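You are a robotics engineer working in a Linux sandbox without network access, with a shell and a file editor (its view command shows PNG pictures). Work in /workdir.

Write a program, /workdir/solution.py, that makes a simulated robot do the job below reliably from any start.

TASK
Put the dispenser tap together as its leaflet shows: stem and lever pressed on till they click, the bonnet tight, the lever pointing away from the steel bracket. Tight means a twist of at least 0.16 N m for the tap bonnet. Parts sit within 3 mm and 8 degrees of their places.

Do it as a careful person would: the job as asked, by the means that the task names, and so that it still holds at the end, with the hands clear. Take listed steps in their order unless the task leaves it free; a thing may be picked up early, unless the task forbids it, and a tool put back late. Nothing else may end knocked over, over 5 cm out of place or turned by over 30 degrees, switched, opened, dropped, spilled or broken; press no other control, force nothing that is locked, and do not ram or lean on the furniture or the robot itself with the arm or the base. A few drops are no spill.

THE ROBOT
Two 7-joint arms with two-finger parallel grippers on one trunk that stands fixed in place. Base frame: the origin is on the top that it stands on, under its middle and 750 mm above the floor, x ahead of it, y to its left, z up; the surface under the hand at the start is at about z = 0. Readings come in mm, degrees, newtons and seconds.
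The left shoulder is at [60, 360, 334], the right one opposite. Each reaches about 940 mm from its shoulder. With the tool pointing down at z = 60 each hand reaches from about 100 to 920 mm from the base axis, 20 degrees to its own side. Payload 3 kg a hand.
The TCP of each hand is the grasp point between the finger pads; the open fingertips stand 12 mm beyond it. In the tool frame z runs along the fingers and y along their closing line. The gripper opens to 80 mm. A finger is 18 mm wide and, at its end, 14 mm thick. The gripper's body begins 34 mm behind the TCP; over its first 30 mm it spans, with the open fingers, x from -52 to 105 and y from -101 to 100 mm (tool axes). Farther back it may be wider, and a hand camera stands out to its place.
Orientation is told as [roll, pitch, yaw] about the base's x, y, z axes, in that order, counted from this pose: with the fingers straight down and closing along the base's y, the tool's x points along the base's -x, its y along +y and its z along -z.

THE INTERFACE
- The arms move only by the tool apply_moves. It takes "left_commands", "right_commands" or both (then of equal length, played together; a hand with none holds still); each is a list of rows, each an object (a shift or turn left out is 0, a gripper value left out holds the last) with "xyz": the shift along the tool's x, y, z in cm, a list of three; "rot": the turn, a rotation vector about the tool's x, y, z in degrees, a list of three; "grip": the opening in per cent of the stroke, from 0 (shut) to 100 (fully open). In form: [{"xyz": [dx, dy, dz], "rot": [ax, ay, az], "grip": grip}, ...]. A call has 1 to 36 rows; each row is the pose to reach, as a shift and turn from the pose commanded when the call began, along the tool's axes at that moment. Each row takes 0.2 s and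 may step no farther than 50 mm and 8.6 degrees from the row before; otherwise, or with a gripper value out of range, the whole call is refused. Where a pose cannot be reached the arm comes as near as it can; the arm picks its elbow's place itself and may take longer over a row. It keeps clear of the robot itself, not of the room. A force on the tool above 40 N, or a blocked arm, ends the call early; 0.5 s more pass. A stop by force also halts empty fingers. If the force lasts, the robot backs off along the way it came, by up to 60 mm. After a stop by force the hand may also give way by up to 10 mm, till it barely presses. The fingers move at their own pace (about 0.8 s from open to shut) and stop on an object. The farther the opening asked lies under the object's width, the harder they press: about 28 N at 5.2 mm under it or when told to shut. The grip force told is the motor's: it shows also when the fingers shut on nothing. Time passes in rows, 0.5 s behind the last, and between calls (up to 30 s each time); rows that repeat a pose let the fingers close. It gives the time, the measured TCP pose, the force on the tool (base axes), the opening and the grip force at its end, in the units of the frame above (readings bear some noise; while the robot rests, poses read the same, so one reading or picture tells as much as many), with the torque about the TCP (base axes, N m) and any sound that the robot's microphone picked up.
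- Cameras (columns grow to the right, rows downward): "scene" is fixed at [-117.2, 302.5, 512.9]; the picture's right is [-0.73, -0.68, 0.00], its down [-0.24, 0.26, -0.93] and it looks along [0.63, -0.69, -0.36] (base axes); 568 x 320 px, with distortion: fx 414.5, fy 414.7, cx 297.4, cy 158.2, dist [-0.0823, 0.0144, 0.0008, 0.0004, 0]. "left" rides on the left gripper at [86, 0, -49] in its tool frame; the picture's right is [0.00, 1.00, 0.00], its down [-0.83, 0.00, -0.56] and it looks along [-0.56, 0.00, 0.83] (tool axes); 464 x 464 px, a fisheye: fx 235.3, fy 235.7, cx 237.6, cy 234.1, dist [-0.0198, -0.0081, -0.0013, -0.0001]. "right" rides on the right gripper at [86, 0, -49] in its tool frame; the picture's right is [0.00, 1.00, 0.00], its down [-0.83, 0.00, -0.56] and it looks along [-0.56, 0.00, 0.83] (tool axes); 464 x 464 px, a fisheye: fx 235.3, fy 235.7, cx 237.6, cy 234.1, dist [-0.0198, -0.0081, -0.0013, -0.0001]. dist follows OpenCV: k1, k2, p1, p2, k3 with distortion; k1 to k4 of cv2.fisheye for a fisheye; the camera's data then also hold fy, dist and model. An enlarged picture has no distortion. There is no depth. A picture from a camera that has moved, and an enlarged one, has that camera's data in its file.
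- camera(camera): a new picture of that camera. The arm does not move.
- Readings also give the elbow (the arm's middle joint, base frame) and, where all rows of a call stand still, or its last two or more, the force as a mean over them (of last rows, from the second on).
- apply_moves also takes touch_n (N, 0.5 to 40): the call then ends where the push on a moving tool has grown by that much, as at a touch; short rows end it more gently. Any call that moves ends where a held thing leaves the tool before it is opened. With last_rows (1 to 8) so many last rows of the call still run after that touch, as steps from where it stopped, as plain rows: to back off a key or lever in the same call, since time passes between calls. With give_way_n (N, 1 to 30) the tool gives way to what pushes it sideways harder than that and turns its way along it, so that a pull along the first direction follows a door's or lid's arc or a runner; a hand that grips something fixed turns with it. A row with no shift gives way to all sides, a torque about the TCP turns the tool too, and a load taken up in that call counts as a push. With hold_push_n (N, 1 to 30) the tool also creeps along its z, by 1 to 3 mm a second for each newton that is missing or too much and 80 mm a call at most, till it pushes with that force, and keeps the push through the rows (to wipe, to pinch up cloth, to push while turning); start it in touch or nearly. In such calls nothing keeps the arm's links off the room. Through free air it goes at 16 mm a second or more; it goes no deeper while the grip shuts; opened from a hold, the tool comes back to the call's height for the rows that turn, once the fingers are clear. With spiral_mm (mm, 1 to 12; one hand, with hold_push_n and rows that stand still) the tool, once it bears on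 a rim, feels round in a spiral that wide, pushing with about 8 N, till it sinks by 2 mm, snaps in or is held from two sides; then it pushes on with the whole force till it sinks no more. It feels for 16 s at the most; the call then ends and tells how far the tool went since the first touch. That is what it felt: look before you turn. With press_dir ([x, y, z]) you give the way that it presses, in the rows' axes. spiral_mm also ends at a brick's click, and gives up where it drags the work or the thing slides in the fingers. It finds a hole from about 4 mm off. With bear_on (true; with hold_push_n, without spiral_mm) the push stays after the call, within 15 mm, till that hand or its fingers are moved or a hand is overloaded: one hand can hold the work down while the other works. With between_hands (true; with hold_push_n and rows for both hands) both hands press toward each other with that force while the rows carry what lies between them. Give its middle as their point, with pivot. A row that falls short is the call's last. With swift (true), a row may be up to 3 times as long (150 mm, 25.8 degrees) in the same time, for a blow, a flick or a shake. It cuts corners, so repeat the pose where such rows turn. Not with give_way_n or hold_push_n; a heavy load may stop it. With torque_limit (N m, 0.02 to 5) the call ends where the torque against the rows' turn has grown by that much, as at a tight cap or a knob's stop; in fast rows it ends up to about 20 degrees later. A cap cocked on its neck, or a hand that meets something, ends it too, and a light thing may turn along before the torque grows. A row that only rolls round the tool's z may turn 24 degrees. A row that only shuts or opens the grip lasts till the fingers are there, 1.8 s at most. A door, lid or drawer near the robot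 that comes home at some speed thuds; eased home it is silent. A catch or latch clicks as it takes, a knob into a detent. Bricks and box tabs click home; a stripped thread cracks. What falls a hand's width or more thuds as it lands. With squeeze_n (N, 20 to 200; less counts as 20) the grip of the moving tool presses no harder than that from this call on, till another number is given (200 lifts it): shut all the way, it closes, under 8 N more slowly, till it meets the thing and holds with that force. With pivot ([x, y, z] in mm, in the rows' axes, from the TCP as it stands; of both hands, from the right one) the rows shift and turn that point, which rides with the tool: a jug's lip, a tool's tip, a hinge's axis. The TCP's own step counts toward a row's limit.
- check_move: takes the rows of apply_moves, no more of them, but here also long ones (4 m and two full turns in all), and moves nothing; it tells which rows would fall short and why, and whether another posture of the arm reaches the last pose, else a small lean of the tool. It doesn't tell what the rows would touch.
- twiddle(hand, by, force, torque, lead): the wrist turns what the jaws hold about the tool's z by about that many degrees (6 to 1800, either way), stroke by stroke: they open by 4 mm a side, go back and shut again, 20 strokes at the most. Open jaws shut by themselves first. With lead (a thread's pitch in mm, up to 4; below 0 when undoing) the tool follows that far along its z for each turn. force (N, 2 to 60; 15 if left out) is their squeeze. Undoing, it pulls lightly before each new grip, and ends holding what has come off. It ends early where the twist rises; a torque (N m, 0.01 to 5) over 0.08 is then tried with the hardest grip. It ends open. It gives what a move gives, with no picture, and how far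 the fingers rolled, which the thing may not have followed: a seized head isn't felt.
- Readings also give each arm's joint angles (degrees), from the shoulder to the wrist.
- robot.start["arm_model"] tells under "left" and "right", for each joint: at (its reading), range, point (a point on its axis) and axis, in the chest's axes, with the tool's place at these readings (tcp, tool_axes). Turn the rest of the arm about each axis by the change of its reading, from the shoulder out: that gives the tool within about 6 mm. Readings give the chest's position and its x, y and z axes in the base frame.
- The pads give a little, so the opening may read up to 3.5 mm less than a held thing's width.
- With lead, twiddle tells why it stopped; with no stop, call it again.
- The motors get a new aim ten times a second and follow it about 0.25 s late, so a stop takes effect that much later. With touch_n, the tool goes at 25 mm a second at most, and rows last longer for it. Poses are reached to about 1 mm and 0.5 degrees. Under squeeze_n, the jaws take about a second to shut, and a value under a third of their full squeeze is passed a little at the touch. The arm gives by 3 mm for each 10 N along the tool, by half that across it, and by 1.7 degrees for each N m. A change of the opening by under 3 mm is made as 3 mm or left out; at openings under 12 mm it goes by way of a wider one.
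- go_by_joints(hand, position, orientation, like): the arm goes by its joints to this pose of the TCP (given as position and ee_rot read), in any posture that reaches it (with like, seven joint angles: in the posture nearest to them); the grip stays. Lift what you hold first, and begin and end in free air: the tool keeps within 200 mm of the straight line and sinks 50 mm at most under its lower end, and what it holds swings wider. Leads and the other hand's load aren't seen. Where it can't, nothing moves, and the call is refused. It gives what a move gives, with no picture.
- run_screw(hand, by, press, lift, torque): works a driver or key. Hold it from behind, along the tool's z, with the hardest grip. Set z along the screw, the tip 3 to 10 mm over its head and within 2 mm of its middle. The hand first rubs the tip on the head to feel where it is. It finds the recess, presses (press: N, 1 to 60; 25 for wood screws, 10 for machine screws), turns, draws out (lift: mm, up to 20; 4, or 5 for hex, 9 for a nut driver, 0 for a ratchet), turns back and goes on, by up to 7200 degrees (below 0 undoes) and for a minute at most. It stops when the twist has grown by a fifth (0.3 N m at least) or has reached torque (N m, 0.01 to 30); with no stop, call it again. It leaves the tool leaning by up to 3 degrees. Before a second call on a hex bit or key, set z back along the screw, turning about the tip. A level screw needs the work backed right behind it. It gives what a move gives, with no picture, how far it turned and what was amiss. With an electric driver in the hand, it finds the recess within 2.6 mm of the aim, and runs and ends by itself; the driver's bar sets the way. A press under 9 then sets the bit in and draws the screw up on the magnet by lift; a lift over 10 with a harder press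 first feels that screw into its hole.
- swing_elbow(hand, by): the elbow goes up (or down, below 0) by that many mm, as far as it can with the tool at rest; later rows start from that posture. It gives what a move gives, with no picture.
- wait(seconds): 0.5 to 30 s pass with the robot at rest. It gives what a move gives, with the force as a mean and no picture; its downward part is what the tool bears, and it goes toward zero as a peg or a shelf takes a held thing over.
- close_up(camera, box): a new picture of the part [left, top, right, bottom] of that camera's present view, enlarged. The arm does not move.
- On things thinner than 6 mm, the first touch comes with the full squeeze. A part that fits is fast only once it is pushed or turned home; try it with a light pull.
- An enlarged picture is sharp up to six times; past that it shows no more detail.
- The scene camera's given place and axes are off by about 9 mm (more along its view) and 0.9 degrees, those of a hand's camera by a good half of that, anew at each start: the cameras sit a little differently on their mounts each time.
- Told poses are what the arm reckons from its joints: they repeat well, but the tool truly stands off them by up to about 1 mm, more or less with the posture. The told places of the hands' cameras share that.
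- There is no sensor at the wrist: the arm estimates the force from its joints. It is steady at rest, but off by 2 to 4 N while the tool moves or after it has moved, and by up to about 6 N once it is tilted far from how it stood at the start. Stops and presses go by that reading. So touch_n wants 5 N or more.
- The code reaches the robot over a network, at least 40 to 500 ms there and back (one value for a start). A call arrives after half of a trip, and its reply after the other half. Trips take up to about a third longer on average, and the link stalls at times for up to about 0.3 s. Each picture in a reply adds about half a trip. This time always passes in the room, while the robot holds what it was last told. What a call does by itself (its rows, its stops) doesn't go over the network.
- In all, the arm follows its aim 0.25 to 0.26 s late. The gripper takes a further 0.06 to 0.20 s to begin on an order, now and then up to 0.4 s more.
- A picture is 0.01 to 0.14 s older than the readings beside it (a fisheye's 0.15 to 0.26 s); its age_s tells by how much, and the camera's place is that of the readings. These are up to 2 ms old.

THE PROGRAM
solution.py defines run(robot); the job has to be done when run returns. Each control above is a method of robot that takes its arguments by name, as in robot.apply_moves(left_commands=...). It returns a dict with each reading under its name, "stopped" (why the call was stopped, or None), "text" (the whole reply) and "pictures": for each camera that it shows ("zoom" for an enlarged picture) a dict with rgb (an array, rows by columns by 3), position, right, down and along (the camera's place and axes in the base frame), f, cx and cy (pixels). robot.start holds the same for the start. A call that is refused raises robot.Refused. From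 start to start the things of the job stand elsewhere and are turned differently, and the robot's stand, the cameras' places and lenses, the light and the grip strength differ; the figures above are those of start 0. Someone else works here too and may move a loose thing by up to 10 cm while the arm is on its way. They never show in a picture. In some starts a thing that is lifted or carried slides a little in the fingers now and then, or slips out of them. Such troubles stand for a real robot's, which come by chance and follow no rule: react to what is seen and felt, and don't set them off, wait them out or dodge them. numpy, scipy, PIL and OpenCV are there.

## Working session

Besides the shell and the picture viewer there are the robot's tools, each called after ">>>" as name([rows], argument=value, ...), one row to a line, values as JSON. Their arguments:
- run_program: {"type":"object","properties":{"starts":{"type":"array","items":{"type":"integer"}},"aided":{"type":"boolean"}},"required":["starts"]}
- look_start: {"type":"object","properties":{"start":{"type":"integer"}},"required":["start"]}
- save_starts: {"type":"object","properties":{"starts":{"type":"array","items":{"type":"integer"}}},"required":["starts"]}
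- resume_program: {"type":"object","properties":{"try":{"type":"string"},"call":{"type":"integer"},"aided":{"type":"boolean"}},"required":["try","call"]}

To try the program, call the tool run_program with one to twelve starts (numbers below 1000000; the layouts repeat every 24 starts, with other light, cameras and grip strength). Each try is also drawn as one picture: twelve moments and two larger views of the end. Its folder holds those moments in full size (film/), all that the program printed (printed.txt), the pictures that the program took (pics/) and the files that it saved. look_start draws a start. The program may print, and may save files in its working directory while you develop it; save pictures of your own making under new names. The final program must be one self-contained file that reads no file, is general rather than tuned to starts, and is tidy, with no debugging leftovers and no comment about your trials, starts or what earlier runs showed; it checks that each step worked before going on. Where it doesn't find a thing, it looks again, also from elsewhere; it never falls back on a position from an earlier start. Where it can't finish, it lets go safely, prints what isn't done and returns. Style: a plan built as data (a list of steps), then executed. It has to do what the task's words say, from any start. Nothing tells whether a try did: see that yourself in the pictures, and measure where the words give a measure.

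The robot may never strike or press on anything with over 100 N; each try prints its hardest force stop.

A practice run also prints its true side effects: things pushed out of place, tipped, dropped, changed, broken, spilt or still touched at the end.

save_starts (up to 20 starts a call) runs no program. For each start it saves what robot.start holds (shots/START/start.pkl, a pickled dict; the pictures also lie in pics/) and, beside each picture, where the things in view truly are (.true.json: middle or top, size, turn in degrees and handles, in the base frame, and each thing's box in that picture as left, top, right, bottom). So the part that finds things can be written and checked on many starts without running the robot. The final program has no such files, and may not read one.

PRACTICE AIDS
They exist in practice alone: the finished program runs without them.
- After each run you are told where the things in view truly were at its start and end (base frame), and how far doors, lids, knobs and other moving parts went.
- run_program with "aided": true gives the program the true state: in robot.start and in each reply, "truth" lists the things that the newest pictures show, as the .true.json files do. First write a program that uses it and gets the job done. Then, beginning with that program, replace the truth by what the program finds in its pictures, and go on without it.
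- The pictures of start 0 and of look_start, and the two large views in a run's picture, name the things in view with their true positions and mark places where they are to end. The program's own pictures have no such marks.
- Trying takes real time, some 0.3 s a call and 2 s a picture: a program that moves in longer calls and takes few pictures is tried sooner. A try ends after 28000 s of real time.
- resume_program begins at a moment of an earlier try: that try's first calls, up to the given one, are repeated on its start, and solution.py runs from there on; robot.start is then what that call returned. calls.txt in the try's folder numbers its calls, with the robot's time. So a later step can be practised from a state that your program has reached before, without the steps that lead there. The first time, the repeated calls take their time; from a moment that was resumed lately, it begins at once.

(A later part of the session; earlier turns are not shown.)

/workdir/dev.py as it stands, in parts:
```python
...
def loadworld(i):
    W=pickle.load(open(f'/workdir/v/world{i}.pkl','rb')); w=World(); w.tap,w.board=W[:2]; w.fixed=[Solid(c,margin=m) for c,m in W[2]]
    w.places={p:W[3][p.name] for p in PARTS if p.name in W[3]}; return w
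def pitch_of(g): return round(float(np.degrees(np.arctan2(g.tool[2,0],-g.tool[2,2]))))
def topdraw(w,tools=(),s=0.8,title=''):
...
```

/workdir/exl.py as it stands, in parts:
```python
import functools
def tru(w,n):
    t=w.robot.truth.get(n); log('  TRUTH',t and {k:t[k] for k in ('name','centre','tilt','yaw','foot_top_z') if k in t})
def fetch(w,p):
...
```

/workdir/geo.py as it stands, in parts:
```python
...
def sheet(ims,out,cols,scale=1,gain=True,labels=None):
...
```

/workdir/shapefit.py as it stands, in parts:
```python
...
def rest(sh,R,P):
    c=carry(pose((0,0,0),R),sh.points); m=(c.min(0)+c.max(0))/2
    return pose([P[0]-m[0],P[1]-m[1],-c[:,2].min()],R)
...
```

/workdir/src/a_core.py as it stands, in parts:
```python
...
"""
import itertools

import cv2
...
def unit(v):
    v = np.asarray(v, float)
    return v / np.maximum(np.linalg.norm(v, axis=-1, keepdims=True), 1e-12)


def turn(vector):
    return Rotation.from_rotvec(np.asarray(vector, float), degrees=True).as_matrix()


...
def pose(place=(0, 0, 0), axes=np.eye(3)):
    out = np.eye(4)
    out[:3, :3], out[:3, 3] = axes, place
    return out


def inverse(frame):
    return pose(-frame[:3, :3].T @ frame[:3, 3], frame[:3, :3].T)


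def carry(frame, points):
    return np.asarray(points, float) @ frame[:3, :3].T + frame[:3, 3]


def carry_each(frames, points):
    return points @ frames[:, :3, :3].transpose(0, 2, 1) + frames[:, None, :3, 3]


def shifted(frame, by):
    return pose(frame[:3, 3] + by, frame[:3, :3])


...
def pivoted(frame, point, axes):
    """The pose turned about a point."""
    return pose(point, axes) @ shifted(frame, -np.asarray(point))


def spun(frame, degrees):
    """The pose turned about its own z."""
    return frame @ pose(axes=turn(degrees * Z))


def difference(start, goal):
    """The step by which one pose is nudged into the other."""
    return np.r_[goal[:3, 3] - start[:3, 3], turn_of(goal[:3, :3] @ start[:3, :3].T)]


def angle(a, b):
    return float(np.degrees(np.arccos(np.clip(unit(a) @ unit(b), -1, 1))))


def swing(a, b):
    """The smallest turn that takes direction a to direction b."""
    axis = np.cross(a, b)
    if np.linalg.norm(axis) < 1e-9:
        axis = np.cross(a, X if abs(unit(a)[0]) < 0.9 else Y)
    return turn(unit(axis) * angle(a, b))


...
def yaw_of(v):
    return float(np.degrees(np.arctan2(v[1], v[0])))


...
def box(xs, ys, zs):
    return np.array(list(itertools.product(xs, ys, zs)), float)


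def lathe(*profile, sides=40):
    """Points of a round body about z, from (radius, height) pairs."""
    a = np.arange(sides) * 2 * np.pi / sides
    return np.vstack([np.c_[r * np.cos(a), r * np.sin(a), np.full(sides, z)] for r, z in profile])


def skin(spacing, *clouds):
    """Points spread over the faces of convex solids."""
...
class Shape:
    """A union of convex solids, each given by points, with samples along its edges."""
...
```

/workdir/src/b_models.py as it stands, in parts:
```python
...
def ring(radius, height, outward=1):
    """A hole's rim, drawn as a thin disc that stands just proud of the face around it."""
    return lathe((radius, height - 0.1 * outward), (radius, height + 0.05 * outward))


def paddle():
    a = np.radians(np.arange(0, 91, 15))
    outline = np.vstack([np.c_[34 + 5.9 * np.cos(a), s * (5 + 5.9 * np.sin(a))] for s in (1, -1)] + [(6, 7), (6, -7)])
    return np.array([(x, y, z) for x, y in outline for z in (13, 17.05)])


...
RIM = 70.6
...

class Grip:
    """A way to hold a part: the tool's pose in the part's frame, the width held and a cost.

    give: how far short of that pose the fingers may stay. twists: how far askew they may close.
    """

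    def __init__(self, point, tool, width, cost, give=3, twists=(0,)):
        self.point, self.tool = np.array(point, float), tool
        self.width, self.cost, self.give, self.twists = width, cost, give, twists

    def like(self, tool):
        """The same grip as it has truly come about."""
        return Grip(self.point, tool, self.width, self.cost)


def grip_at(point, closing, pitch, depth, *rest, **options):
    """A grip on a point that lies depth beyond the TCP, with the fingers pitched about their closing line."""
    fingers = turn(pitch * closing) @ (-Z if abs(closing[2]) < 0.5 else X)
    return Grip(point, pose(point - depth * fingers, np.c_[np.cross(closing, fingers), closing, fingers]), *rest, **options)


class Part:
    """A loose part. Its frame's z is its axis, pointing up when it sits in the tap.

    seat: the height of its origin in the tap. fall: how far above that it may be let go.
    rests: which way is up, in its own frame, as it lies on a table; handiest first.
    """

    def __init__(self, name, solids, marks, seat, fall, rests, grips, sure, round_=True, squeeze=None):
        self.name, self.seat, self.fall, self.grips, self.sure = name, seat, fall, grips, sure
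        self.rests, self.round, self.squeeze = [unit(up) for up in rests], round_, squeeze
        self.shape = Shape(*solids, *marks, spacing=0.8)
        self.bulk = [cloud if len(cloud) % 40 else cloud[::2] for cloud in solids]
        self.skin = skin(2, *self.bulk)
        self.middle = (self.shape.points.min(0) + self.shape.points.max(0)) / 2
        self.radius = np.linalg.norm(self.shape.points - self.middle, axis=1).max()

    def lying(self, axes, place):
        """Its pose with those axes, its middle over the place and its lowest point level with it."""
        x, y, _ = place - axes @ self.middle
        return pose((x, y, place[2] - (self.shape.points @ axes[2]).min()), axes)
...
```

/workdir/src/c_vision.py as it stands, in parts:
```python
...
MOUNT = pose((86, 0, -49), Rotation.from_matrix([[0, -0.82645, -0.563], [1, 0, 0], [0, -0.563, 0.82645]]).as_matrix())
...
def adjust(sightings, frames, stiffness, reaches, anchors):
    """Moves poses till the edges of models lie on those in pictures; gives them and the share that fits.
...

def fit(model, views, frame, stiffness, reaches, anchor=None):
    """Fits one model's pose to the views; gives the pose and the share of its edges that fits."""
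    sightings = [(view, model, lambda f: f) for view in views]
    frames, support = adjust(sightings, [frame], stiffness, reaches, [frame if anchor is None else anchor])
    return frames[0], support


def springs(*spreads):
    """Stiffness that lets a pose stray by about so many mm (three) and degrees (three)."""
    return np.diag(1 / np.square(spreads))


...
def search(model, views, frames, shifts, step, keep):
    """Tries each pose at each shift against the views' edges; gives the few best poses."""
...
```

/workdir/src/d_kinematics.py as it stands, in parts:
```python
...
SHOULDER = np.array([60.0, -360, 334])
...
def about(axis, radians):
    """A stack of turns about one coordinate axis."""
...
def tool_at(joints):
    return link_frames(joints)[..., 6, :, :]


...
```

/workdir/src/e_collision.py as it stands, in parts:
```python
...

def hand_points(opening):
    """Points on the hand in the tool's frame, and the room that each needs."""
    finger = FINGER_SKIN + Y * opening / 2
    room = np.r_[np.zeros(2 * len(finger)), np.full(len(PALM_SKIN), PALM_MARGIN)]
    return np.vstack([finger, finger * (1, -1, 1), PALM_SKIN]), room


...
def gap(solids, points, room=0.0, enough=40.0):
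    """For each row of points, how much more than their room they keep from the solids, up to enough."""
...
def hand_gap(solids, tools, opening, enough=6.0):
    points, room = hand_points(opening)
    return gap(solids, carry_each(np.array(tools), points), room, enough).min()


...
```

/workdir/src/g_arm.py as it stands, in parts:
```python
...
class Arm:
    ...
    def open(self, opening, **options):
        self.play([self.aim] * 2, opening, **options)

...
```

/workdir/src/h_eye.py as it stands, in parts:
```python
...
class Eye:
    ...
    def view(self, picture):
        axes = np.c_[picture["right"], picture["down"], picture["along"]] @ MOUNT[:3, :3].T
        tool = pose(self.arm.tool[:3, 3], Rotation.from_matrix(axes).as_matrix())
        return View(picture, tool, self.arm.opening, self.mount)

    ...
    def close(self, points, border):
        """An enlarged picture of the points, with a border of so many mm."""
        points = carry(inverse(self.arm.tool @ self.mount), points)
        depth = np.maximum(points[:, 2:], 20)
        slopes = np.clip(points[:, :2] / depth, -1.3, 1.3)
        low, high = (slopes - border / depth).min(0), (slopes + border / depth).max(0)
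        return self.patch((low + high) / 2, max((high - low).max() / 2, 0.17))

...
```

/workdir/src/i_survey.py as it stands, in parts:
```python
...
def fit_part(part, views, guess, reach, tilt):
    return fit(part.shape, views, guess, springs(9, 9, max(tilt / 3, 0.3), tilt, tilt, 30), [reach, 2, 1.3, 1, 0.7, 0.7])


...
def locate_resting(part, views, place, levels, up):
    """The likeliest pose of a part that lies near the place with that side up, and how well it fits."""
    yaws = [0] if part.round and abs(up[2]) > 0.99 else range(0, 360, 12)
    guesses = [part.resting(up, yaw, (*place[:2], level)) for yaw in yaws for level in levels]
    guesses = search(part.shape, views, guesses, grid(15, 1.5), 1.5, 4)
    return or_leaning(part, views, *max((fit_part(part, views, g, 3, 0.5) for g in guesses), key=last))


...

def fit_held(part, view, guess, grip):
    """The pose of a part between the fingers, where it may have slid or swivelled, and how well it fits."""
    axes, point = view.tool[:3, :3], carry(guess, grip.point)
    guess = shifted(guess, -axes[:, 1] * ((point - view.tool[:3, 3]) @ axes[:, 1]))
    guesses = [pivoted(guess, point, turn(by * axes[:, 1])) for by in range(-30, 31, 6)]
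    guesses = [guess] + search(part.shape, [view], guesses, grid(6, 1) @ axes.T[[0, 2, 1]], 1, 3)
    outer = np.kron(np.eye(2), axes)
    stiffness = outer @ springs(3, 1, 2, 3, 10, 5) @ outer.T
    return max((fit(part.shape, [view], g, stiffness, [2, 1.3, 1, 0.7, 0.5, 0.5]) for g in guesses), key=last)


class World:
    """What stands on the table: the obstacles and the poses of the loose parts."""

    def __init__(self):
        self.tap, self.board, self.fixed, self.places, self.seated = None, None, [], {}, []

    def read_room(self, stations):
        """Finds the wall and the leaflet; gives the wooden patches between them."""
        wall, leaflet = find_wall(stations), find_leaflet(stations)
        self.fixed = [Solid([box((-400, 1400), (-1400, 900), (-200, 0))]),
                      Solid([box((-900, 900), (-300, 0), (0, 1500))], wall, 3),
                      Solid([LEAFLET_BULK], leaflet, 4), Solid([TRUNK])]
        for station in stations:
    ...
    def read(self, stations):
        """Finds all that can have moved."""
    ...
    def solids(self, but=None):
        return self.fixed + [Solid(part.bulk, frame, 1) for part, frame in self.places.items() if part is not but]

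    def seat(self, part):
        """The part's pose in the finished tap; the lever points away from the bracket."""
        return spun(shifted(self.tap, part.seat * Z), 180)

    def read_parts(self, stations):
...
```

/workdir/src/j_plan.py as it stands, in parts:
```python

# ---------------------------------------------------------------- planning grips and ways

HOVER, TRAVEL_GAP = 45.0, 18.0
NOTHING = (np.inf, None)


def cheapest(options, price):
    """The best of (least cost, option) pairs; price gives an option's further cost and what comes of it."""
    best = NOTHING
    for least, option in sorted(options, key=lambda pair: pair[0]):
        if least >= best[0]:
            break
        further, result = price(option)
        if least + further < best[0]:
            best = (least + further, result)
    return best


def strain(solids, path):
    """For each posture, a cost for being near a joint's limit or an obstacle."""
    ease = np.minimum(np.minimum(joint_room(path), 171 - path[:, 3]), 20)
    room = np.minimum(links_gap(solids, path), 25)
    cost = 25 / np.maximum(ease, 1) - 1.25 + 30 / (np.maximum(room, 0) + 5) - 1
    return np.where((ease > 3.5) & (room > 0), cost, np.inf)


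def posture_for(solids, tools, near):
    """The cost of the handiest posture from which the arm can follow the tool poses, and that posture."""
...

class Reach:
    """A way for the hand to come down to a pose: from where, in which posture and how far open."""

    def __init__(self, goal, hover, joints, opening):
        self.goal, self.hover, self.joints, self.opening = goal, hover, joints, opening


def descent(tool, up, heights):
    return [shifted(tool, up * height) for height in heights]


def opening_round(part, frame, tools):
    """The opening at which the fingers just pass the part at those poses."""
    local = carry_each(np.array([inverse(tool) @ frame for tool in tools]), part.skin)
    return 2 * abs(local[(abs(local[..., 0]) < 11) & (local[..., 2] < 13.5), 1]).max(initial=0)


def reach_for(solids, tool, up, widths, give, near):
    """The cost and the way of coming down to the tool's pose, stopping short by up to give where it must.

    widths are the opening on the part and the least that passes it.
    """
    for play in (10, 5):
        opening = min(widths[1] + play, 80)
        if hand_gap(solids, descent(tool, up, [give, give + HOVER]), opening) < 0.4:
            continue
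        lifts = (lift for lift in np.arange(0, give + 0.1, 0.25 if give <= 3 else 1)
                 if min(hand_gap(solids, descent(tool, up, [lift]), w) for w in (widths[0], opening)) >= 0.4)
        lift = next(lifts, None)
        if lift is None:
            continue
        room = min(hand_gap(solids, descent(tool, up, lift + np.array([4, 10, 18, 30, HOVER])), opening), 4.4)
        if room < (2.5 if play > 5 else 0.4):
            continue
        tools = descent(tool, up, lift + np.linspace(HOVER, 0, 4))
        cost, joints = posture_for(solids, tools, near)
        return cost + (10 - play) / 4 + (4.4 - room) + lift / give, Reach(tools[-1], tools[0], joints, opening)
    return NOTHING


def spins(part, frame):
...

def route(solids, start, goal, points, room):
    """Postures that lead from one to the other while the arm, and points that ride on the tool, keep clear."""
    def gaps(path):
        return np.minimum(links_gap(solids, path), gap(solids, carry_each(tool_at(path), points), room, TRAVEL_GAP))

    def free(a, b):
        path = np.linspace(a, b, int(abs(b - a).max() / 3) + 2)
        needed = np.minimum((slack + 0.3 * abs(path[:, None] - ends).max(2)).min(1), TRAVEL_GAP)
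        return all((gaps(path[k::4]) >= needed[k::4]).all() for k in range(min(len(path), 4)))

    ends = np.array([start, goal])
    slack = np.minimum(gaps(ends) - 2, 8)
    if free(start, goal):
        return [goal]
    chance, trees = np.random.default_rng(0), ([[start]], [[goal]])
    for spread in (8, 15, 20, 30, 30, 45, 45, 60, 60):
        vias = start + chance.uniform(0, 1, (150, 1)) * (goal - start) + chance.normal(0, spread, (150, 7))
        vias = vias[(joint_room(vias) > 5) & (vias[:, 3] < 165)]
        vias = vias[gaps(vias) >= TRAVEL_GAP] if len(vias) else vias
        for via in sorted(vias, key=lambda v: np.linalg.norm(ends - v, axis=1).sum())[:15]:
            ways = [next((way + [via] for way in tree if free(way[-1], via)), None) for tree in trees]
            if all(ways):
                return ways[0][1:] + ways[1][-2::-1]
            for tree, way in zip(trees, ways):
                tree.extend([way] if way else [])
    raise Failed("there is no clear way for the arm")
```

View /workdir/v/m1.png

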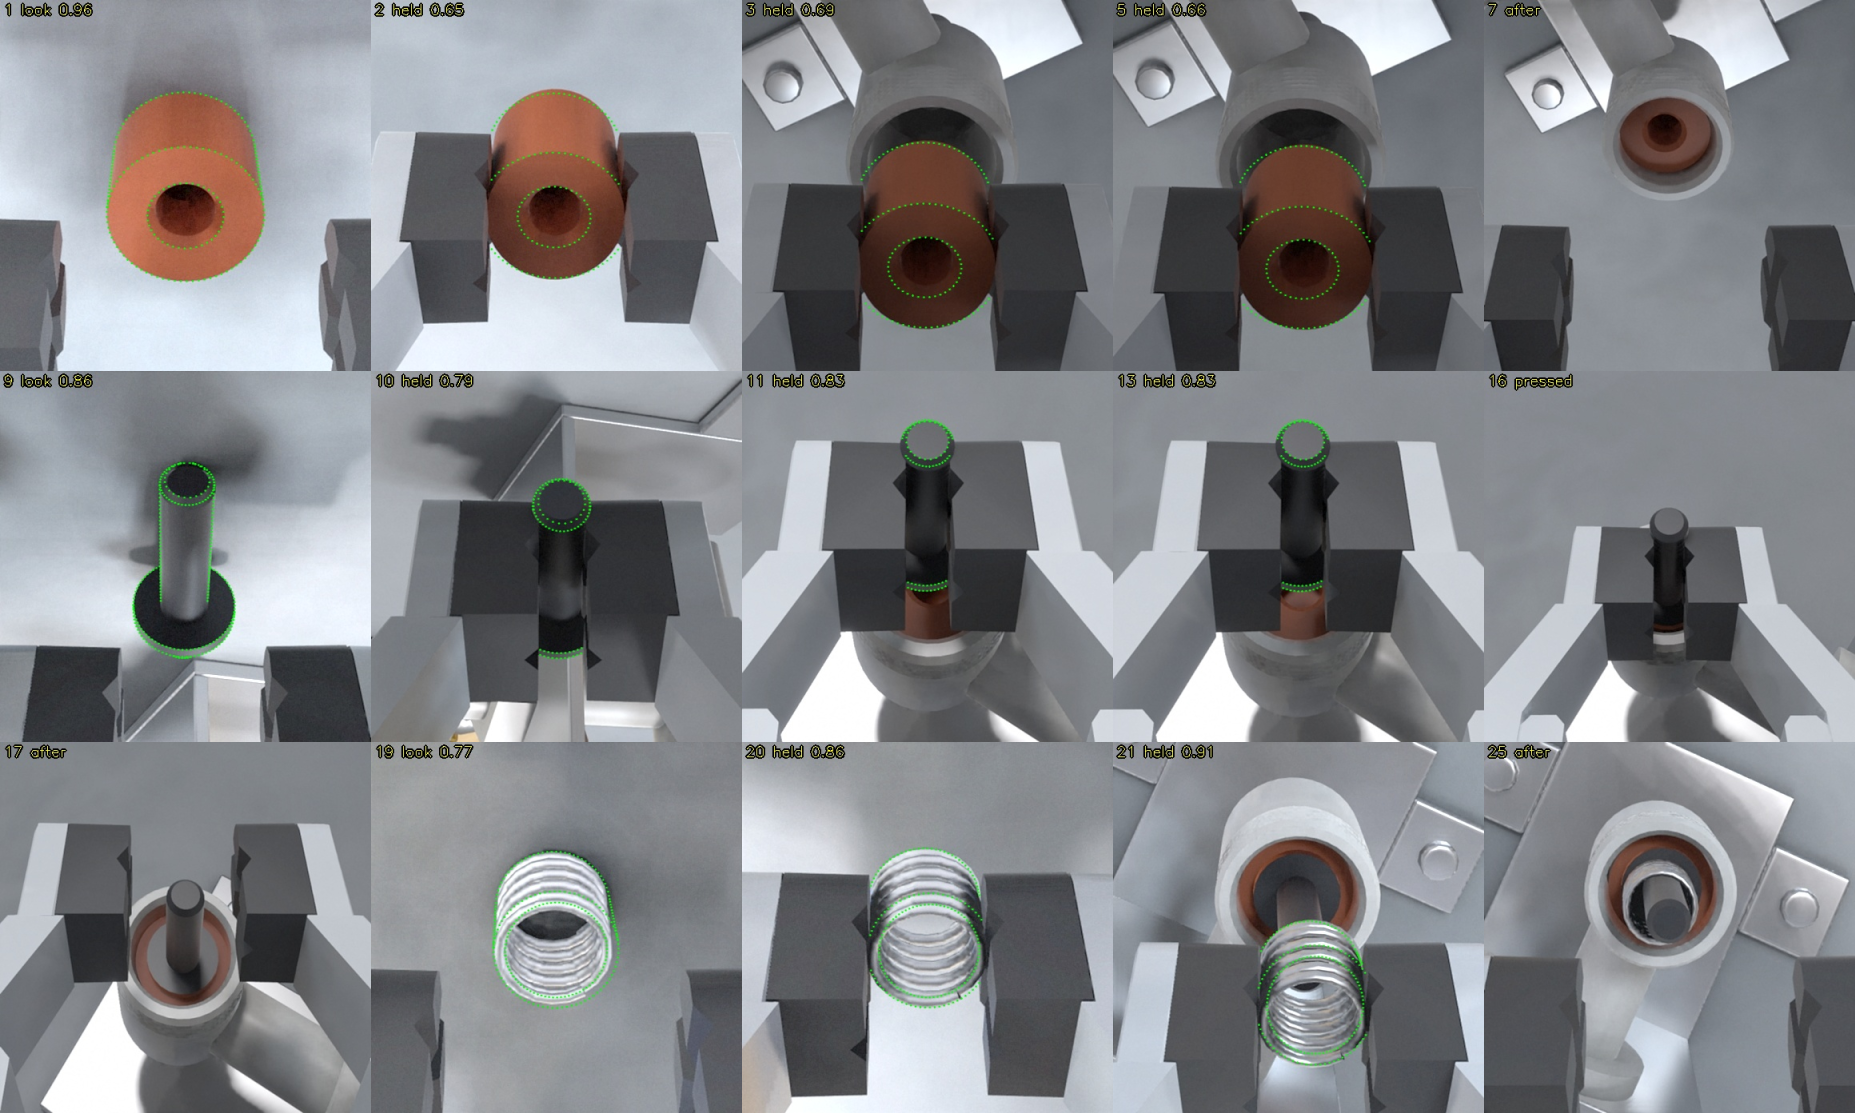

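```bash
cd /workdir; cp -r src src_v1; python3 - <<'E'
s=open('src/a_core.py').read()
s=s.replace("import itertools\n","import functools\nimport itertools\n")
open('src/a_core.py','w').write(s)

s=open('src/b_models.py').read()
a=s.index('class Grip:')
s=s[:a]+'''class Grip:
    """A way to hold a part: the point held and the tool's pose in the part's frame, the width held and a cost.

    give: how far short of that pose the fingers may stay. twists: how far askew they may close.
    A rough grip is good only for moving the part about on the table.
    """

    def __init__(self, point, tool, width, cost=0.0, give=3, twists=(0,), rough=False):
        self.point, self.tool, self.width, self.cost = np.array(point, float), tool, width, cost
        self.give, self.twists, self.rough = give, twists, rough

    def like(self, tool):
        """The same grip as it has truly come about."""
        return Grip(self.point, tool, self.width, rough=self.rough)


def grip_at(point, closing, pitch, depth, width, cost, aside=0, **options):
    """A grip on a point that lies depth beyond the TCP and aside of it, the fingers pitched about their closing line."""
    fingers = turn(pitch * closing) @ (-Z if abs(closing[2]) < 0.5 else X)
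    axes = np.c_[np.cross(closing, fingers), closing, fingers]
    return Grip(point, pose(point - axes @ (aside, 0, depth), axes), width, cost + abs(aside) / 2, **options)


class Part:
    """A loose part. Its frame's z is its axis, pointing up when it sits in the tap.

    Heights of its origin in the tap: seat when it is home, landing where it first comes to rest, brink where it
    is about to enter, and entered once it is surely in. fall: how far above its landing it may be let go.
    rests: which way is up, in its own frame, as it lies on a table; handiest first.
    sure: the share of its edges that fits in a good sighting. sway: how far a picture may correct its slant.
    soft: how far under its width the fingers close, if they are not to shut hard.
    """

    def __init__(self, name, solids, marks, heights, fall, rests, grips, sure, round_=True, sway=2.0, soft=None):
        self.name, self.fall, self.grips, self.sure, self.sway = name, fall, grips, sure, sway
        self.seat, self.landing, self.entered, self.brink = heights
        self.rests, self.round, self.soft = [unit(up) for up in rests], round_, soft
        self.shape = Shape(*solids, *marks, spacing=0.8)
        self.bulk = [cloud if len(cloud) % 40 else cloud[::2] for cloud in solids]
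        self.skin = skin(2, *self.bulk)
        self.middle = (self.shape.points.min(0) + self.shape.points.max(0)) / 2
        self.top = self.shape.points[:, 2].max()
        self.radius = np.linalg.norm(self.shape.points - self.middle, axis=1).max()

    def lying(self, axes, place):
        """Its pose with those axes, its middle over the place and its lowest point level with it."""
        x, y, _ = place - axes @ self.middle
        return pose((x, y, place[2] - (self.shape.points @ axes[2]).min()), axes)

    def resting(self, up, yaws, place):
        """Its poses at the place with that side up, as far as they differ."""
        yaws = yaws[:1] if self.round and abs(up[2]) > 0.99 else yaws
        return [self.lying(turn(yaw * Z) @ swing(up, Z), place) for yaw in yaws]

    def unspun(self, frame, like):
        """The same pose to this part, but turned about its axis as the other one is."""
        return pose(frame[:3, 3], swing(like[:3, 2], frame[:3, 2]) @ like[:3, :3]) if self.round else frame


def leaning(degrees):
    return turn(-degrees * Y) @ Z


PITCHES = range(-165, 181, 15)
ASKEW = (0, -10, 10, -20, 20, -30, 30, -40, 40)


def round_grips(height, depth, width):
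    return [grip_at(height * Z, Y, pitch, depth, width, abs(pitch) / 10, aside, give=5)
            for pitch in PITCHES for aside in (0, -5, 5)]


def stem_grips():
    sideways = (-135, -120, -110, -98, -85, -70, -55, 50, 65, 70, 75, 80, 85, 90, 98, 115, 130, 145)
    places = ((27, 0, 6.8, 0), (31, 0, 6.8, 1.5), (35, -4, 6.8, 2), (9.9, 0, 14.8, 3), (9.9, 5, 14.8, 3))
    return ([grip_at(height * Z, Y, pitch, 7.5, width, cost + abs(abs(pitch) - 85) / 8, aside * np.sign(pitch),
                     twists=ASKEW, rough=cost >= 2) for height, aside, width, cost in places for pitch in sideways]
            + [grip_at(19.5 * Z, side * Z, pitch, 7, 38.9, 8, twists=ASKEW[:5], rough=True)
               for side in (1, -1) for pitch in (-30, -15, 0, 15, 30)])


def lever_grips():
    places = (((0, 0, 10), Y, 6, 17.9, 0, dict(give=8, twists=ASKEW)),
              ((15.5, 0, 13), X, 4, 49, 9, dict(give=5, twists=ASKEW[:5])),
              ((33, 0, 15), Y, 8, 21.6, 5, dict(twists=ASKEW[:5], rough=True)),
              ((0, 0, 9), Z, 6, 18.1, 5, dict(twists=ASKEW[:5], rough=True)))
    return [grip_at(np.array(point), side * closing, pitch, depth, width, cost + abs(pitch) / 10, aside, **options)
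            for point, closing, depth, width, cost, options in places
            for side in (1, -1) for pitch in PITCHES for aside in (0, -5, 5)]


CUP = Part("seal cup", [lathe((5.8, 0), (9.9, 5.8), (9.9, 20))], [ring(4.8, 20)], heights=(46, 46, 67.5, RIM), fall=20,
           rests=[Z, X, -Z], grips=round_grips(15, 7, 19.8), sure=0.65, soft=5)
STEM = Part("stem", [lathe((2.3, 0), (3.4, 1.2), (3.4, 9.3), sides=24), lathe((7.4, 8.85), (7.4, 10.85)),
                     lathe((3.4, 10.4), (3.4, 38.2), (2.8, 38.9), sides=24)], [], heights=(57.2, 58, 62, RIM), fall=0,
            rests=[leaning(98.2)], grips=stem_grips(), sure=0.52)
SPRING = Part("spring", [lathe((7, 0), (7, 12))], [ring(5.7, 12), ring(5.7, 0, -1)], heights=(68, 68, 90, 96), fall=12,
              rests=[Z, X], grips=round_grips(7.5, 7, 14), sure=0.45, sway=0.2)
BONNET = Part("bonnet", [lathe((18, 0), (18, 13.1), (11.5, 20.8))], [ring(3.9, 20.8), ring(14.3, 0, -1)],
              heights=(63.3, 67.8, 73, 96), fall=3, rests=[Z, X, -Z], grips=round_grips(8, 5, 36), sure=0.6)
LEVER = Part("lever", [lathe((8.95, 0), (8.95, 17.1), (8, 18.1)), paddle()], [ring(4, 0, -1)], heights=(84.2, 85.3, 90, 96),
             fall=0, rests=[leaning(22), Y, -Y, -Z], grips=lever_grips(), sure=0.6, round_=False)
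PARTS = (CUP, STEM, SPRING, BONNET, LEVER)
'''
open('src/b_models.py','w').write(s)

s=open('src/c_vision.py').read()
a=s.index('def fit(model'); b=s.index('def springs')
s=s[:a]+'''def fit(model, views, frame, stiffness, reaches, pivot=np.zeros(3)):
    """Fits one model's pose, held at a point of its own, to the views; gives it and the share of its edges that fits."""
    start, back = frame @ pose(pivot), pose(-pivot)
    frames, support = adjust([(view, model, lambda f: f @ back) for view in views], [start], stiffness, reaches, [start])
    return frames[0] @ back, support


'''+s[b:]
open('src/c_vision.py','w').write(s)

s=open('src/e_collision.py').read()
s=s.replace("def hand_points(opening):","@functools.lru_cache\ndef hand_points(opening):")
open('src/e_collision.py','w').write(s)

s=open('src/i_survey.py').read()
s=s.replace('''    return fit(part.shape, views, guess, springs(9, 9, max(tilt / 3, 0.3), tilt, tilt, 30), [reach, 2, 1.3, 1, 0.7, 0.7])''',
'''    """Fits a lying part, letting its slant change by about tilt degrees."""
    stiffness = springs(9, 9, max(tilt / 3, 0.15), tilt, tilt, 30)
    return fit(part.shape, views, guess, stiffness, [reach, 2, 1.3, 1, 0.7, 0.7], part.middle)''')
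s=s.replace('''    yaws = [0] if part.round and abs(up[2]) > 0.99 else range(0, 360, 12)
    guesses = [part.resting(up, yaw, (*place[:2], level)) for yaw in yaws for level in levels]
''','''    guesses = [frame for level in levels for frame in part.resting(up, range(0, 360, 12), (*place[:2], level))]
''').replace("fit_part(part, views, g, 3, 0.5)","fit_part(part, views, g, 3, 0.2)")
a=s.index('def fit_held'); b=s.index('class World')
s=s[:a]+'''def fit_held(part, view, guess, grip):
    """The pose of a part between the fingers, and how well it fits.

    One picture tells little of distance, so a part is taken to have slid downward or swivelled, if it has moved at all.
    """
    closing = view.tool[:3, 1]
    guess = shifted(guess, -closing * ((carry(guess, grip.point) - view.tool[:3, 3]) @ closing))
    point, down = carry(guess, grip.point), unit(closing * closing[2] - Z)
    outer = np.kron(np.eye(2), np.c_[np.cross(closing, down), closing, down])

    def attempt(start):
        moved = np.linalg.norm(carry(start, grip.point) - point) + np.linalg.norm(difference(guess, start)[3:]) / 3
        stiffness = outer @ springs(0.2 + moved / 8, 1, 3, part.sway, part.sway, 2 * part.sway) @ outer.T
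        frame, support = fit(part.shape, [view], start, stiffness, [2, 1.3, 1, 0.7, 0.5, 0.5], grip.point)
        return part.unspun(frame, guess), support - (0.03 + moved / 100 if moved > 0.01 else 0) / min(part.sway, 1) ** 0.5

    swivelled = [pivoted(guess, point, turn(by * closing)) for by in range(-36, 37, 6)]
    slides = np.outer(np.arange(-5, 12), down)
    starts = [guess] + search(part.shape, [view], [guess], slides, 1, 1) + search(part.shape, [view], swivelled, slides, 1, 3)
    return max(map(attempt, starts), key=last)


'''+s[b:]
s=s.replace('''    def seat(self, part):
        """The part's pose in the finished tap; the lever points away from the bracket."""
        return spun(shifted(self.tap, part.seat * Z), 180)
''','''    def in_tap(self, height):
        """A part's pose on the tap's axis; its x, the lever's paddle, points away from the bracket."""
        return spun(shifted(self.tap, height * Z), 180)
''')
open('src/i_survey.py','w').write(s)

s=open('src/j_plan.py').read()
r=s[s.index('def route('):]
s='''

# ---------------------------------------------------------------- planning grips and ways

HOVER, TRAVEL_GAP = 45.0, 18.0
# Costs: of setting a part down to grip it anew, and of a grip that is good enough not to think of that.
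REGRIP, FAIR = 8.0, 14.0
NOTHING = (np.inf, None)


def first(pair):
    return pair[0]


def cheapest(options, price, slack=0.0):
    """The best, give or take the slack, of (least cost, option) pairs; price gives an option's further cost and outcome."""
    best = NOTHING
    for least, option in sorted(options, key=first):
        if least + slack >= best[0]:
            break
        further, result = price(option)
        if least + further < best[0]:
            best = (least + further, result)
    return best


'''+s[s.index('def strain'):s.index('class Reach')]+'''class Reach:
    """A way for the hand to come down to a pose: against which direction, from which posture and how far open."""

    def __init__(self, goal, up, joints, opening):
        self.goal, self.up, self.joints, self.opening = goal, up, joints, opening

    def above(self, height=HOVER):
        return shifted(self.goal, self.up * height)


def descent(tool, up, heights):
    return [shifted(tool, up * height) for height in heights]


def opening_round(part, frame, tools):
    """The opening at which the fingers just pass the part at those poses."""
    local = carry_each(np.array([inverse(tool) @ frame for tool in tools]), part.skin)
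    return 2 * abs(local[(abs(local[..., 0]) < 11) & (local[..., 2] < 13.5), 1]).max(initial=0)


def reach_for(solids, tool, up, widths, give, near):
    """The cost and the way of coming down to the tool's pose, stopping short by up to give where it must.

    widths are the opening on the part and the least that passes it.
    """
    if hand_gap(solids, descent(tool, up, [give]), widths[0], 1) < 0.4:
        return NOTHING
    for play in (10, 5):
        opening = min(round(widths[1]) + play, 80)
        if hand_gap(solids, descent(tool, up, [give, give + HOVER]), opening, 1) < 0.4:
            continue
        lift = next(lift for lift in np.linspace(0, give, 13)
                    if all(hand_gap(solids, descent(tool, up, [lift]), w, 1) >= 0.4 for w in (widths[0], opening)))
        room = min(hand_gap(solids, descent(tool, up, lift + np.array([4, 10, 18, 30, HOVER])), opening), 4)
        if room < (2.5 if play > 5 else 0.4):
            continue
        tools = descent(tool, up, lift + np.linspace(HOVER, 0, 4))
        cost, joints = posture_for(solids, tools, near)
        return cost + (10 - play) / 3 + 1.5 * (4 - room) + 2 * lift / give, Reach(tools[-1], up, joints, opening)
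    return NOTHING


def spins(part, frame):
    """The poses that are the same to a part."""
    if not part.round:
        return frame[None]
    up = frame[2, :3] if abs(frame[2, 2]) < 0.995 else frame[0, :3]
    frames = np.tile(frame, (24, 1, 1))
    frames[:, :3, :3] = frame[:3, :3] @ about(2, np.radians(yaw_of(up) + np.arange(0, 360, 15)))
    return frames


def holds(frames, grip):
    """Those of a lying part's poses in which the grip comes from above, each with a cost for the hand's slant."""
    rises = np.clip(frames[:, 2, :3] @ grip.tool[:3, :3], -1, 1)
    lean, skew = np.degrees(np.arccos(-rises[:, 2])), np.degrees(np.arcsin(abs(rises[:, 1])))
    return [(lean[i] / 20 + skew[i] / 8, frames[i]) for i in np.flatnonzero((lean < 62) & (skew < 42))]


def free_places(solids, tap, near):
    """A few places on the bare table with much room round them, each with a cost."""
    places = box(np.arange(240, 521, 20), tap[1, 3] + np.arange(-260, 161, 20), [0])
    room = gap(solids, places[:, None] + 10 * Z, enough=100)
    costs = ((100 - room) / 10 + np.maximum(350 - np.linalg.norm((places - SHOULDER)[:, :2], axis=1), 0) / 25
             + np.linalg.norm(places - near, axis=1) / 200)
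    found = []
    for index in np.argsort(costs):
        if room[index] > 40 and len(found) < 3 and all(np.linalg.norm(places[index] - p) > 70 for _, p in found):
            found.append((costs[index] - costs.min(), places[index]))
    return found


class Planner:
    """Plans how to get one part into the tap. Each plan is a cost and an outcome; spoilt tool poses cost more."""

    def __init__(self, world, part, near, spoilt):
        self.world, self.part, self.near, self.spoilt = world, part, near, spoilt
        self.solids = world.solids(but=part)
        self.fitting, self.setting_down, self.from_rest = map(functools.cache, (self.fitting, self.setting_down, self.from_rest))
        self.rests = [(cost + 3 * rank, rank, frame)
                      for cost, place in free_places(self.solids[1:], world.tap, tool_at(near)[:3, 3])
                      for rank, up in enumerate(part.rests) for frame in part.resting(up, range(0, 360, 30), place)]

    def reach(self, tool, up, widths, give):
        cost, reach = reach_for(self.solids, tool, up, widths, give, self.near)
        alike = [np.linalg.norm(difference(tool, other) / (12, 12, 12, 25, 25, 25)) < 1 for other in self.spoilt]
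        return cost + 8 * sum(alike), reach

    def on_table(self, frame, grip, tool, give):
        """The reach for a lying part: from straight above or else along the fingers."""
        for extra, up in enumerate((unit(Z - tool[:3, 1] * tool[2, 1]), -tool[:3, 2])):
            passing = opening_round(self.part, frame, descent(tool, up, range(0, 25, 4)))
            cost, reach = self.reach(tool, up, (grip.width, max(passing, grip.width)), give)
            if cost < np.inf or angle(tool[:3, 2], -up) < 10:
                break
        return cost + 2 * extra, reach

    def fitting(self, grip):
        """The reach that puts the part, held in that grip, into the tap."""
        tools = spins(self.part, self.world.in_tap(self.part.landing)) @ grip.tool
        if grip.rough or angle(tools[0][:3, 2], -Z) > 100 or abs(tools[0][2, 1]) > 0.7:
            return NOTHING
        low_camera = max(45 - carry(tools[0], MOUNT[:3, 3])[2] + tools[0][2, 3], 0) / 10
        return cheapest([(low_camera, tool) for tool in tools],
                        lambda tool: self.reach(tool, Z, (grip.width,) * 2, max(self.part.fall, 0.1)), 1)

    def from_rest(self, index):
        """The cost of going on from one of the places of rest."""
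        _, rank, frame = self.rests[index]
        return min(self.pick(frame, self.fitting)[0], 30 + 10 * rank)

    def setting_down(self, grip):
        """The pose in which to lay the part down from that grip, and the reach for it."""
        def price(option):
            index, frame = option
            cost, reach = self.on_table(frame, grip, frame @ grip.tool, 3)
            return NOTHING if cost == np.inf else (cost + self.from_rest(index), (frame, reach))

        return cheapest([(REGRIP + cost + slant, (index, same)) for index, (cost, _, frame) in enumerate(self.rests)
                         for slant, same in holds(spins(self.part, frame), grip)], price, FAIR)

    def pick(self, frame, onward, slack=2.0):
        """The part's pose, the grip and the reach for picking it up; onward plans the grip's use."""
        def price(option):
            same, grip, twist = option
            if onward == self.fitting and onward(grip)[0] == np.inf:
                return NOTHING
            tool = pivoted(same @ grip.tool, carry(same, grip.point), turn(twist * Z))
            cost, reach = self.on_table(same, grip, tool, grip.give)
            return NOTHING if cost == np.inf else (cost + onward(grip)[0], (same, grip, reach))

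        frames = spins(self.part, frame)
        return cheapest([(grip.cost + slant + abs(twist) / 6, (same, grip, twist)) for grip in self.part.grips
                         for slant, same in holds(frames, grip) for twist in grip.twists], price, slack)

    def best_pick(self, frame):
        direct = self.pick(frame, self.fitting)
        return direct if direct[0] < FAIR + REGRIP else min(direct, self.pick(frame, self.setting_down, FAIR + REGRIP), key=first)


'''+r
open('src/j_plan.py','w').write(s)
E
cat t5.py | head -40; cat t3.py | head -40
```

```text
from dev import *
import time,functools
for i in map(int,sys.argv[1:]):
    w=loadworld(i); near=np.array([0,-20,0,140,0,40,0.]); o=[]
    for p in PARTS:
        t=time.time(); S=w.solids(p); seat=w.seat(p)
        fitting=functools.cache(lambda g: plan_fitting(S,p,seat,g,near))
        c,r=plan_pick(S,p,w.places[p],lambda g: fitting(g)[0],near)
        if r is None:
            c,r=plan_pick(S,p,w.places[p],lambda g: 0,near); o.append('%s STAGE %.0f'%(p.name[:4],c)+(' w%.0f'%r[0].width if r else ''))
        else:
            g,re=r; f=fitting(g)[1]
            try: n=len(route(S,re.joints,f.joints,*hand_points(g.width)))
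            except Failed: n='X'
            o.append('%s %4.1f p%d l%d e%d/%d r%s %ds'%(p.name[:4],c,pitch_of(g),angle(re.goal[:3,2],-Z),joint_room(re.joints),joint_room(f.joints),n,time.time()-t))
        w.places[p]=seat
    print(i,' | '.join(o),flush=True)
from dev import *
import time
C=pickle.load(open('v/calib.pkl','rb')); ims=[]
for i in map(int,sys.argv[1:]):
    S,V=stations(i,C[i][0]); T=tr(i); t=time.time()
    w=World(); w.tap=C[i][1]; w.read(S)
    print(i,round(time.time()-t),[(int(np.linalg.norm(carry(w.places[p],p.middle)-T[p.name])),round(angle(w.places[p][:3,2],Z))) if p in w.places else None for p in PARTS],flush=True)
    pickle.dump((w.tap,w.board,[(s.shape.clouds,s.margin) for s in w.fixed],{p.name:f for p,f in w.places.items()}),open(f'v/world{i}.pkl','wb'))
```

```bash
cd /workdir; cat > t5.py <<'E'
from dev import *
import time
for i in map(int,sys.argv[1:]):
    w=loadworld(i); near=np.array([0,-20,0,140,0,40,0.]); o=[]
    for p in PARTS:
        t=time.time(); s=''
        for k in range(3):
            P=Planner(w,p,near,[]); c,r=P.best_pick(w.places[p])
            if r is None: s+='NONE'; break
            same,g,re=r; near=re.joints; s+='%.0f p%d l%d w%d '%(c,pitch_of(g),angle(re.goal[:3,2],-Z),g.width)
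            a,b=P.fitting(g),P.setting_down(g) if P.fitting(g)[0]>FAIR+REGRIP else NOTHING
            nxt=a[1] if a[0]<=b[0] else b[1][1]
            try: route(P.solids,re.joints,nxt.joints,*hand_points(g.width))
            except Failed: s+='ROUTE '
            near=nxt.joints
            if a[0]<=b[0]: break
            w.places[p]=b[1][0]; s+='> '
        o.append('%s %s %ds'%(p.name[:4],s,time.time()-t))
        w.places[p]=w.in_tap(p.seat)
    print(i,' | '.join(o),flush=True)
E
export OMP_NUM_THREADS=1; (python3 t3.py $(seq 0 11) > v/a.txt 2>&1; python3 t5.py $(seq 0 11) >> v/a.txt 2>&1) & (python3 t3.py $(seq 12 23) > v/b.txt 2>&1;  python3 t5.py $(seq 12 23) >> v/b.txt 2>&1); wait; cat v/a.txt v/b.txt
```

```text
0 5 [(0, 0), (0, 98), (0, 0), (0, 0), (0, 22)]
1 4 [(0, 0), (0, 98), (0, 0), (0, 0), (2, 22)]
2 5 [(1, 0), (1, 98), (1, 0), (1, 0), (0, 22)]
3 5 [(0, 0), (0, 98), (0, 0), (0, 0), (1, 4)]
4 4 [(0, 0), (0, 98), (1, 0), (0, 0), (0, 22)]
5 4 [(0, 0), (1, 98), (2, 0), (1, 0), (1, 22)]
6 4 [(0, 0), (0, 98), (1, 0), (0, 0), (0, 22)]
7 5 [(1, 0), (1, 98), (3, 0), (1, 0), (1, 22)]
8 4 [(0, 0), (0, 98), (0, 0), (0, 0), (0, 22)]
9 44 [(0, 0), (0, 98), (1, 0), (0, 0), (1, 46)]
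10 5 [(2, 0), (2, 98), (3, 0), (1, 0), (2, 22)]
11 5 [(1, 0), (2, 98), (1, 0), (1, 0), (2, 22)]
0 seal 8 p15 l14 w19  6s | stem 31 p-98 l0 w14 > 4 p80 l18 w6  13s | spri 6 p30 l29 w14  3s | bonn 4 p15 l15 w36  2s | leve 13 p15 l6 w17  3s
1 seal 8 p15 l14 w19  10s | stem 53 p-85 l13 w14 > 40 p-98 l0 w6 > 40 p-98 l0 w6 >  60s | spri 5 p15 l14 w14  4s | bonn 4 p15 l14 w36  1s | leve 7 p30 l7 w17  0s
2 seal 18 p45 l44 w19  7s | stem 35 p98 l0 w14 > 5 p85 l13 w6  15s | spri 9 p30 l30 w14  8s | bonn 11 p-15 l14 w36  6s | leve 12 p45 l23 w17  0s
3 seal 10 p30 l30 w19  11s | stem 27 p98 l0 w6 > 8 p85 l13 w6  11s | spri 5 p15 l14 w14  2s | bonn 4 p15 l15 w36  1s | leve 25 p-15 l11 w17  2s
4 seal 7 p0 l0 w19  5s | stem 59 p130 l31 w14 > 33 p98 l0 w14 > 8 p85 l13 w6  33s | spri 5 p15 l15 w14  4s | bonn 8 p-15 l15 w36  3s | leve 21 p45 l23 w17  1s
5 seal 8 p15 l15 w19  8s | stem 10 p80 l18 w6  3s | spri 4 p15 l14 w14  1s | bonn 9 p30 l29 w36  5s | leve 15 p0 l21 w17  0s
6 seal 6 p15 l15 w19  3s | stem 10 p90 l8 w6 ROUTE  5s | spri 6 p15 l14 w14  3s | bonn 6 p15 l15 w36  4s | leve 6 p30 l8 w17  0s
7 seal 7 p15 l15 w19  3s | stem NONE 9s | spri 7 p0 l0 w14  4s | bonn 12 p30 l30 w36  6s | leve 10 p15 l6 w17  1s
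8 seal 10 p-15 l14 w19  6s | stem 11 p75 l23 w6  3s | spri 7 p30 l29 w14  3s | bonn 10 p0 l0 w36 ROUTE  11s | leve 9 p45 l23 w17  1s
9 seal 6 p15 l14 w19  3s | stem 29 p-85 l13 w6 > 7 p85 l13 w6  9s | spri 5 p15 l14 w14  4s | bonn 8 p15 l14 w36  4s | leve 8 p45 l9 w17  0s
10 seal 12 p-15 l14 w19  7s | stem 10 p85 l13 w6  5s | spri 6 p15 l15 w14  4s | bonn 7 p15 l15 w36  4s | leve NONE 2s
11 seal 9 p15 l15 w19  8s | stem 19 p-98 l0 w6 > 6 p80 l18 w6  7s | spri 12 p-15 l14 w14  7s | bonn 8 p15 l15 w36  4s | leve 7 p30 l7 w17  0s
12 14 [(2, 0), (2, 98), (3, 0), (2, 34), (1, 3)]
13 4 [(0, 0), (1, 98), (2, 0), (2, 0), (1, 22)]
14 6 [(1, 0), (0, 98), (1, 0), (0, 0), (1, 22)]
15 5 [(1, 0), (1, 98), (2, 0), (1, 0), (0, 22)]
16 5 [(0, 0), (0, 98), (2, 0), (1, 0), (1, 22)]
17 6 [(0, 0), (0, 98), (1, 0), (1, 0), (0, 4)]
18 5 [(1, 0), (1, 98), (3, 0), (1, 0), (1, 3)]
19 5 [(0, 0), (0, 98), (1, 0), (0, 0), (0, 22)]
20 4 [(1, 0), (1, 98), (2, 0), (0, 0), (0, 22)]
21 4 [(1, 0), (1, 98), (1, 0), (1, 0), (0, 22)]
22 4 [(0, 0), (1, 98), (2, 0), (1, 0), (1, 22)]
23 5 [(0, 0), (0, 98), (1, 0), (0, 0), (0, 22)]
12 seal 7 p15 l15 w19  5s | stem 27 p115 l16 w14 > 6 p80 l18 w6  11s | spri 5 p15 l14 w14  4s | bonn 8 p15 l20 w36  5s | leve NONE 2s
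13 seal 9 p15 l15 w19  8s | stem 53 p115 l16 w14 > 27 p-98 l0 w14 > 8 p80 l18 w6  32s | spri NONE 9s | bonn NONE 6s | leve 12 p15 l6 w17  2s
14 seal 18 p-30 l30 w19 ROUTE  12s | stem 15 p80 l18 w6  3s | spri 8 p15 l15 w14 ROUTE  9s | bonn 8 p15 l15 w36  8s | leve NONE 2s
15 seal 5 p15 l15 w19  4s | stem 18 p90 l8 w6 > 4 p80 l18 w6  4s | spri 4 p15 l14 w14  1s | bonn 12 p-15 l14 w36  6s | leve 16 p30 l51 w17  3s
16 seal 8 p15 l14 w19  7s | stem 5 p80 l18 w6  1s | spri 6 p15 l15 w14  4s | bonn 8 p-15 l14 w36  6s | leve 4 p15 l6 w17  0s
17 seal 7 p30 l30 w19  3s | stem 5 p80 l18 w6  1s | spri 6 p0 l0 w14  2s | bonn 6 p15 l15 w36  2s | leve 13 p-15 l12 w17  1s
18 seal 5 p15 l15 w19  2s | stem NONE 9s | spri 7 p0 l0 w14  5s | bonn 6 p0 l0 w36  2s | leve 10 p-15 l12 w17 ROUTE  4s
19 seal 10 p15 l14 w19  7s | stem 51 p115 l16 w6 > 14 p80 l18 w6  29s | spri 7 p15 l15 w14  8s | bonn 8 p0 l0 w36  4s | leve 59 p0 l21 w17 ROUTE > 22 p15 l36 w17  6s
20 seal 6 p15 l14 w19  2s | stem 33 p85 l13 w14 ROUTE > 6 p80 l18 w6  10s | spri 4 p15 l14 w14  1s | bonn 7 p15 l15 w36  6s | leve NONE 2s
21 seal 8 p15 l15 w19  9s | stem 43 p-98 l0 w6 > 10 p80 l18 w6 ROUTE  25s | spri NONE 9s | bonn 5 p15 l15 w36  3s | leve 12 p30 l8 w17  1s
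22 seal 10 p15 l15 w19  8s | stem NONE 9s | spri 22 p-30 l29 w14  9s | bonn 13 p-30 l29 w36  6s | leve 14 p30 l8 w17  1s
23 seal NONE 8s | stem 13 p85 l13 w6  4s | spri 7 p30 l29 w14  5s | bonn 16 p-15 l15 w36  5s | leve 10 p30 l8 w17  3s
```

```bash
cd /workdir; cat > t7.py <<'E'
from dev import *
import time,collections
ims=[]
_pf=posture_for; C=collections.Counter()
def posture_for(s,t,n):
    r=_pf(s,t,n); C['posture ok' if r[0]<np.inf else 'posture bad']+=1; return r
_rf=reach_for
def reach_for(solids,tool,up,widths,give,near):
    g=hand_gap(solids,descent(tool,up,[give]),widths[0],1); C['best']=max(C.get('best',-9),round(g,1)); C['n']+=1; C['pass1']+=g>=0.4
    return _rf(solids,tool,up,widths,give,near)
import dev; dev.posture_for=posture_for; dev.reach_for=reach_for
for a in sys.argv[1:]:
    i,k=map(int,a.split(':')); w=loadworld(i); p=PARTS[k]; C.clear()
    for q in PARTS[:k]: w.places[q]=w.in_tap(q.seat)
    P=Planner(w,p,np.array([0,-20,0,140,0,40,0.]),[]); c,r=P.pick(w.places[p],lambda g:(0,None))
    f=w.places[p]; print(i,p.name,carry(f,p.middle),'low %.1f'%carry(f,p.skin)[:,2].min(),'tilt %.0f'%angle(f[:3,2],Z),c,r and (pitch_of(r[1]),r[1].width),dict(C))
    ims.append(topdraw(w,[(r[2].goal,r[2].opening)] if r else [],title=a,s=0.9))
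sheet(ims,'v/m1.png',4,gain=False)
E
OMP_NUM_THREADS=1 python3 t7.py 7:1 18:1 22:1 10:4 12:4 14:4 20:4 13:2 21:2 13:3 23:0 1:1
```

```text
7 stem [ 338.41 -487.94    6.06] low -0.0 tilt 98 inf None {'best': np.float64(-1.1), 'n': 8275, 'pass1': np.int64(0)}
18 stem [ 503.39 -493.94    6.09] low -0.0 tilt 98 inf None {'best': np.float64(-3.9), 'n': 8275, 'pass1': np.int64(0)}
22 stem [ 438.03 -502.48    6.03] low -0.1 tilt 98 inf None {'best': np.float64(1.0), 'n': 8275, 'pass1': np.int64(10)}
10 lever [ 419.61 -441.38    5.92] low -0.0 tilt 22 inf None {'best': np.float64(-0.1), 'n': 1566, 'pass1': np.int64(0)}
12 lever [ 261.62 -460.52    9.45] low -0.7 tilt 3 inf None {'best': np.float64(1.0), 'n': 1770, 'pass1': np.int64(17), 'posture bad': 4}
14 lever [ 447.54 -468.92    5.81] low -0.1 tilt 22 inf None {'best': np.float64(-3.8), 'n': 1566, 'pass1': np.int64(0)}
20 lever [ 343.35 -506.95    5.9 ] low -0.0 tilt 22 inf None {'best': np.float64(-0.8), 'n': 1566, 'pass1': np.int64(0)}
13 spring [ 298.16 -517.07    6.07] low 0.1 tilt 0 inf None {'best': np.float64(-6.3), 'n': 1224, 'pass1': np.int64(0)}
21 spring [ 448.51 -209.15    6.05] low 0.1 tilt 0 inf None {'best': np.float64(-2.3), 'n': 1224, 'pass1': np.int64(0)}
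13 bonnet [ 438.19 -498.06   10.47] low 0.1 tilt 0 inf None {'best': -9, 'n': 1224, 'pass1': np.int64(0)}
23 seal cup [ 401.89 -511.38   10.01] low -0.0 tilt 0 inf None {'best': np.float64(-4.9), 'n': 1224, 'pass1': np.int64(0)}
1 stem [ 440.33 -286.49    6.04] low -0.1 tilt 98 10.957163834374938 (-85, 14.8) {'best': np.float64(1.0), 'n': 1886, 'pass1': np.int64(1), 'posture ok': 1}
```

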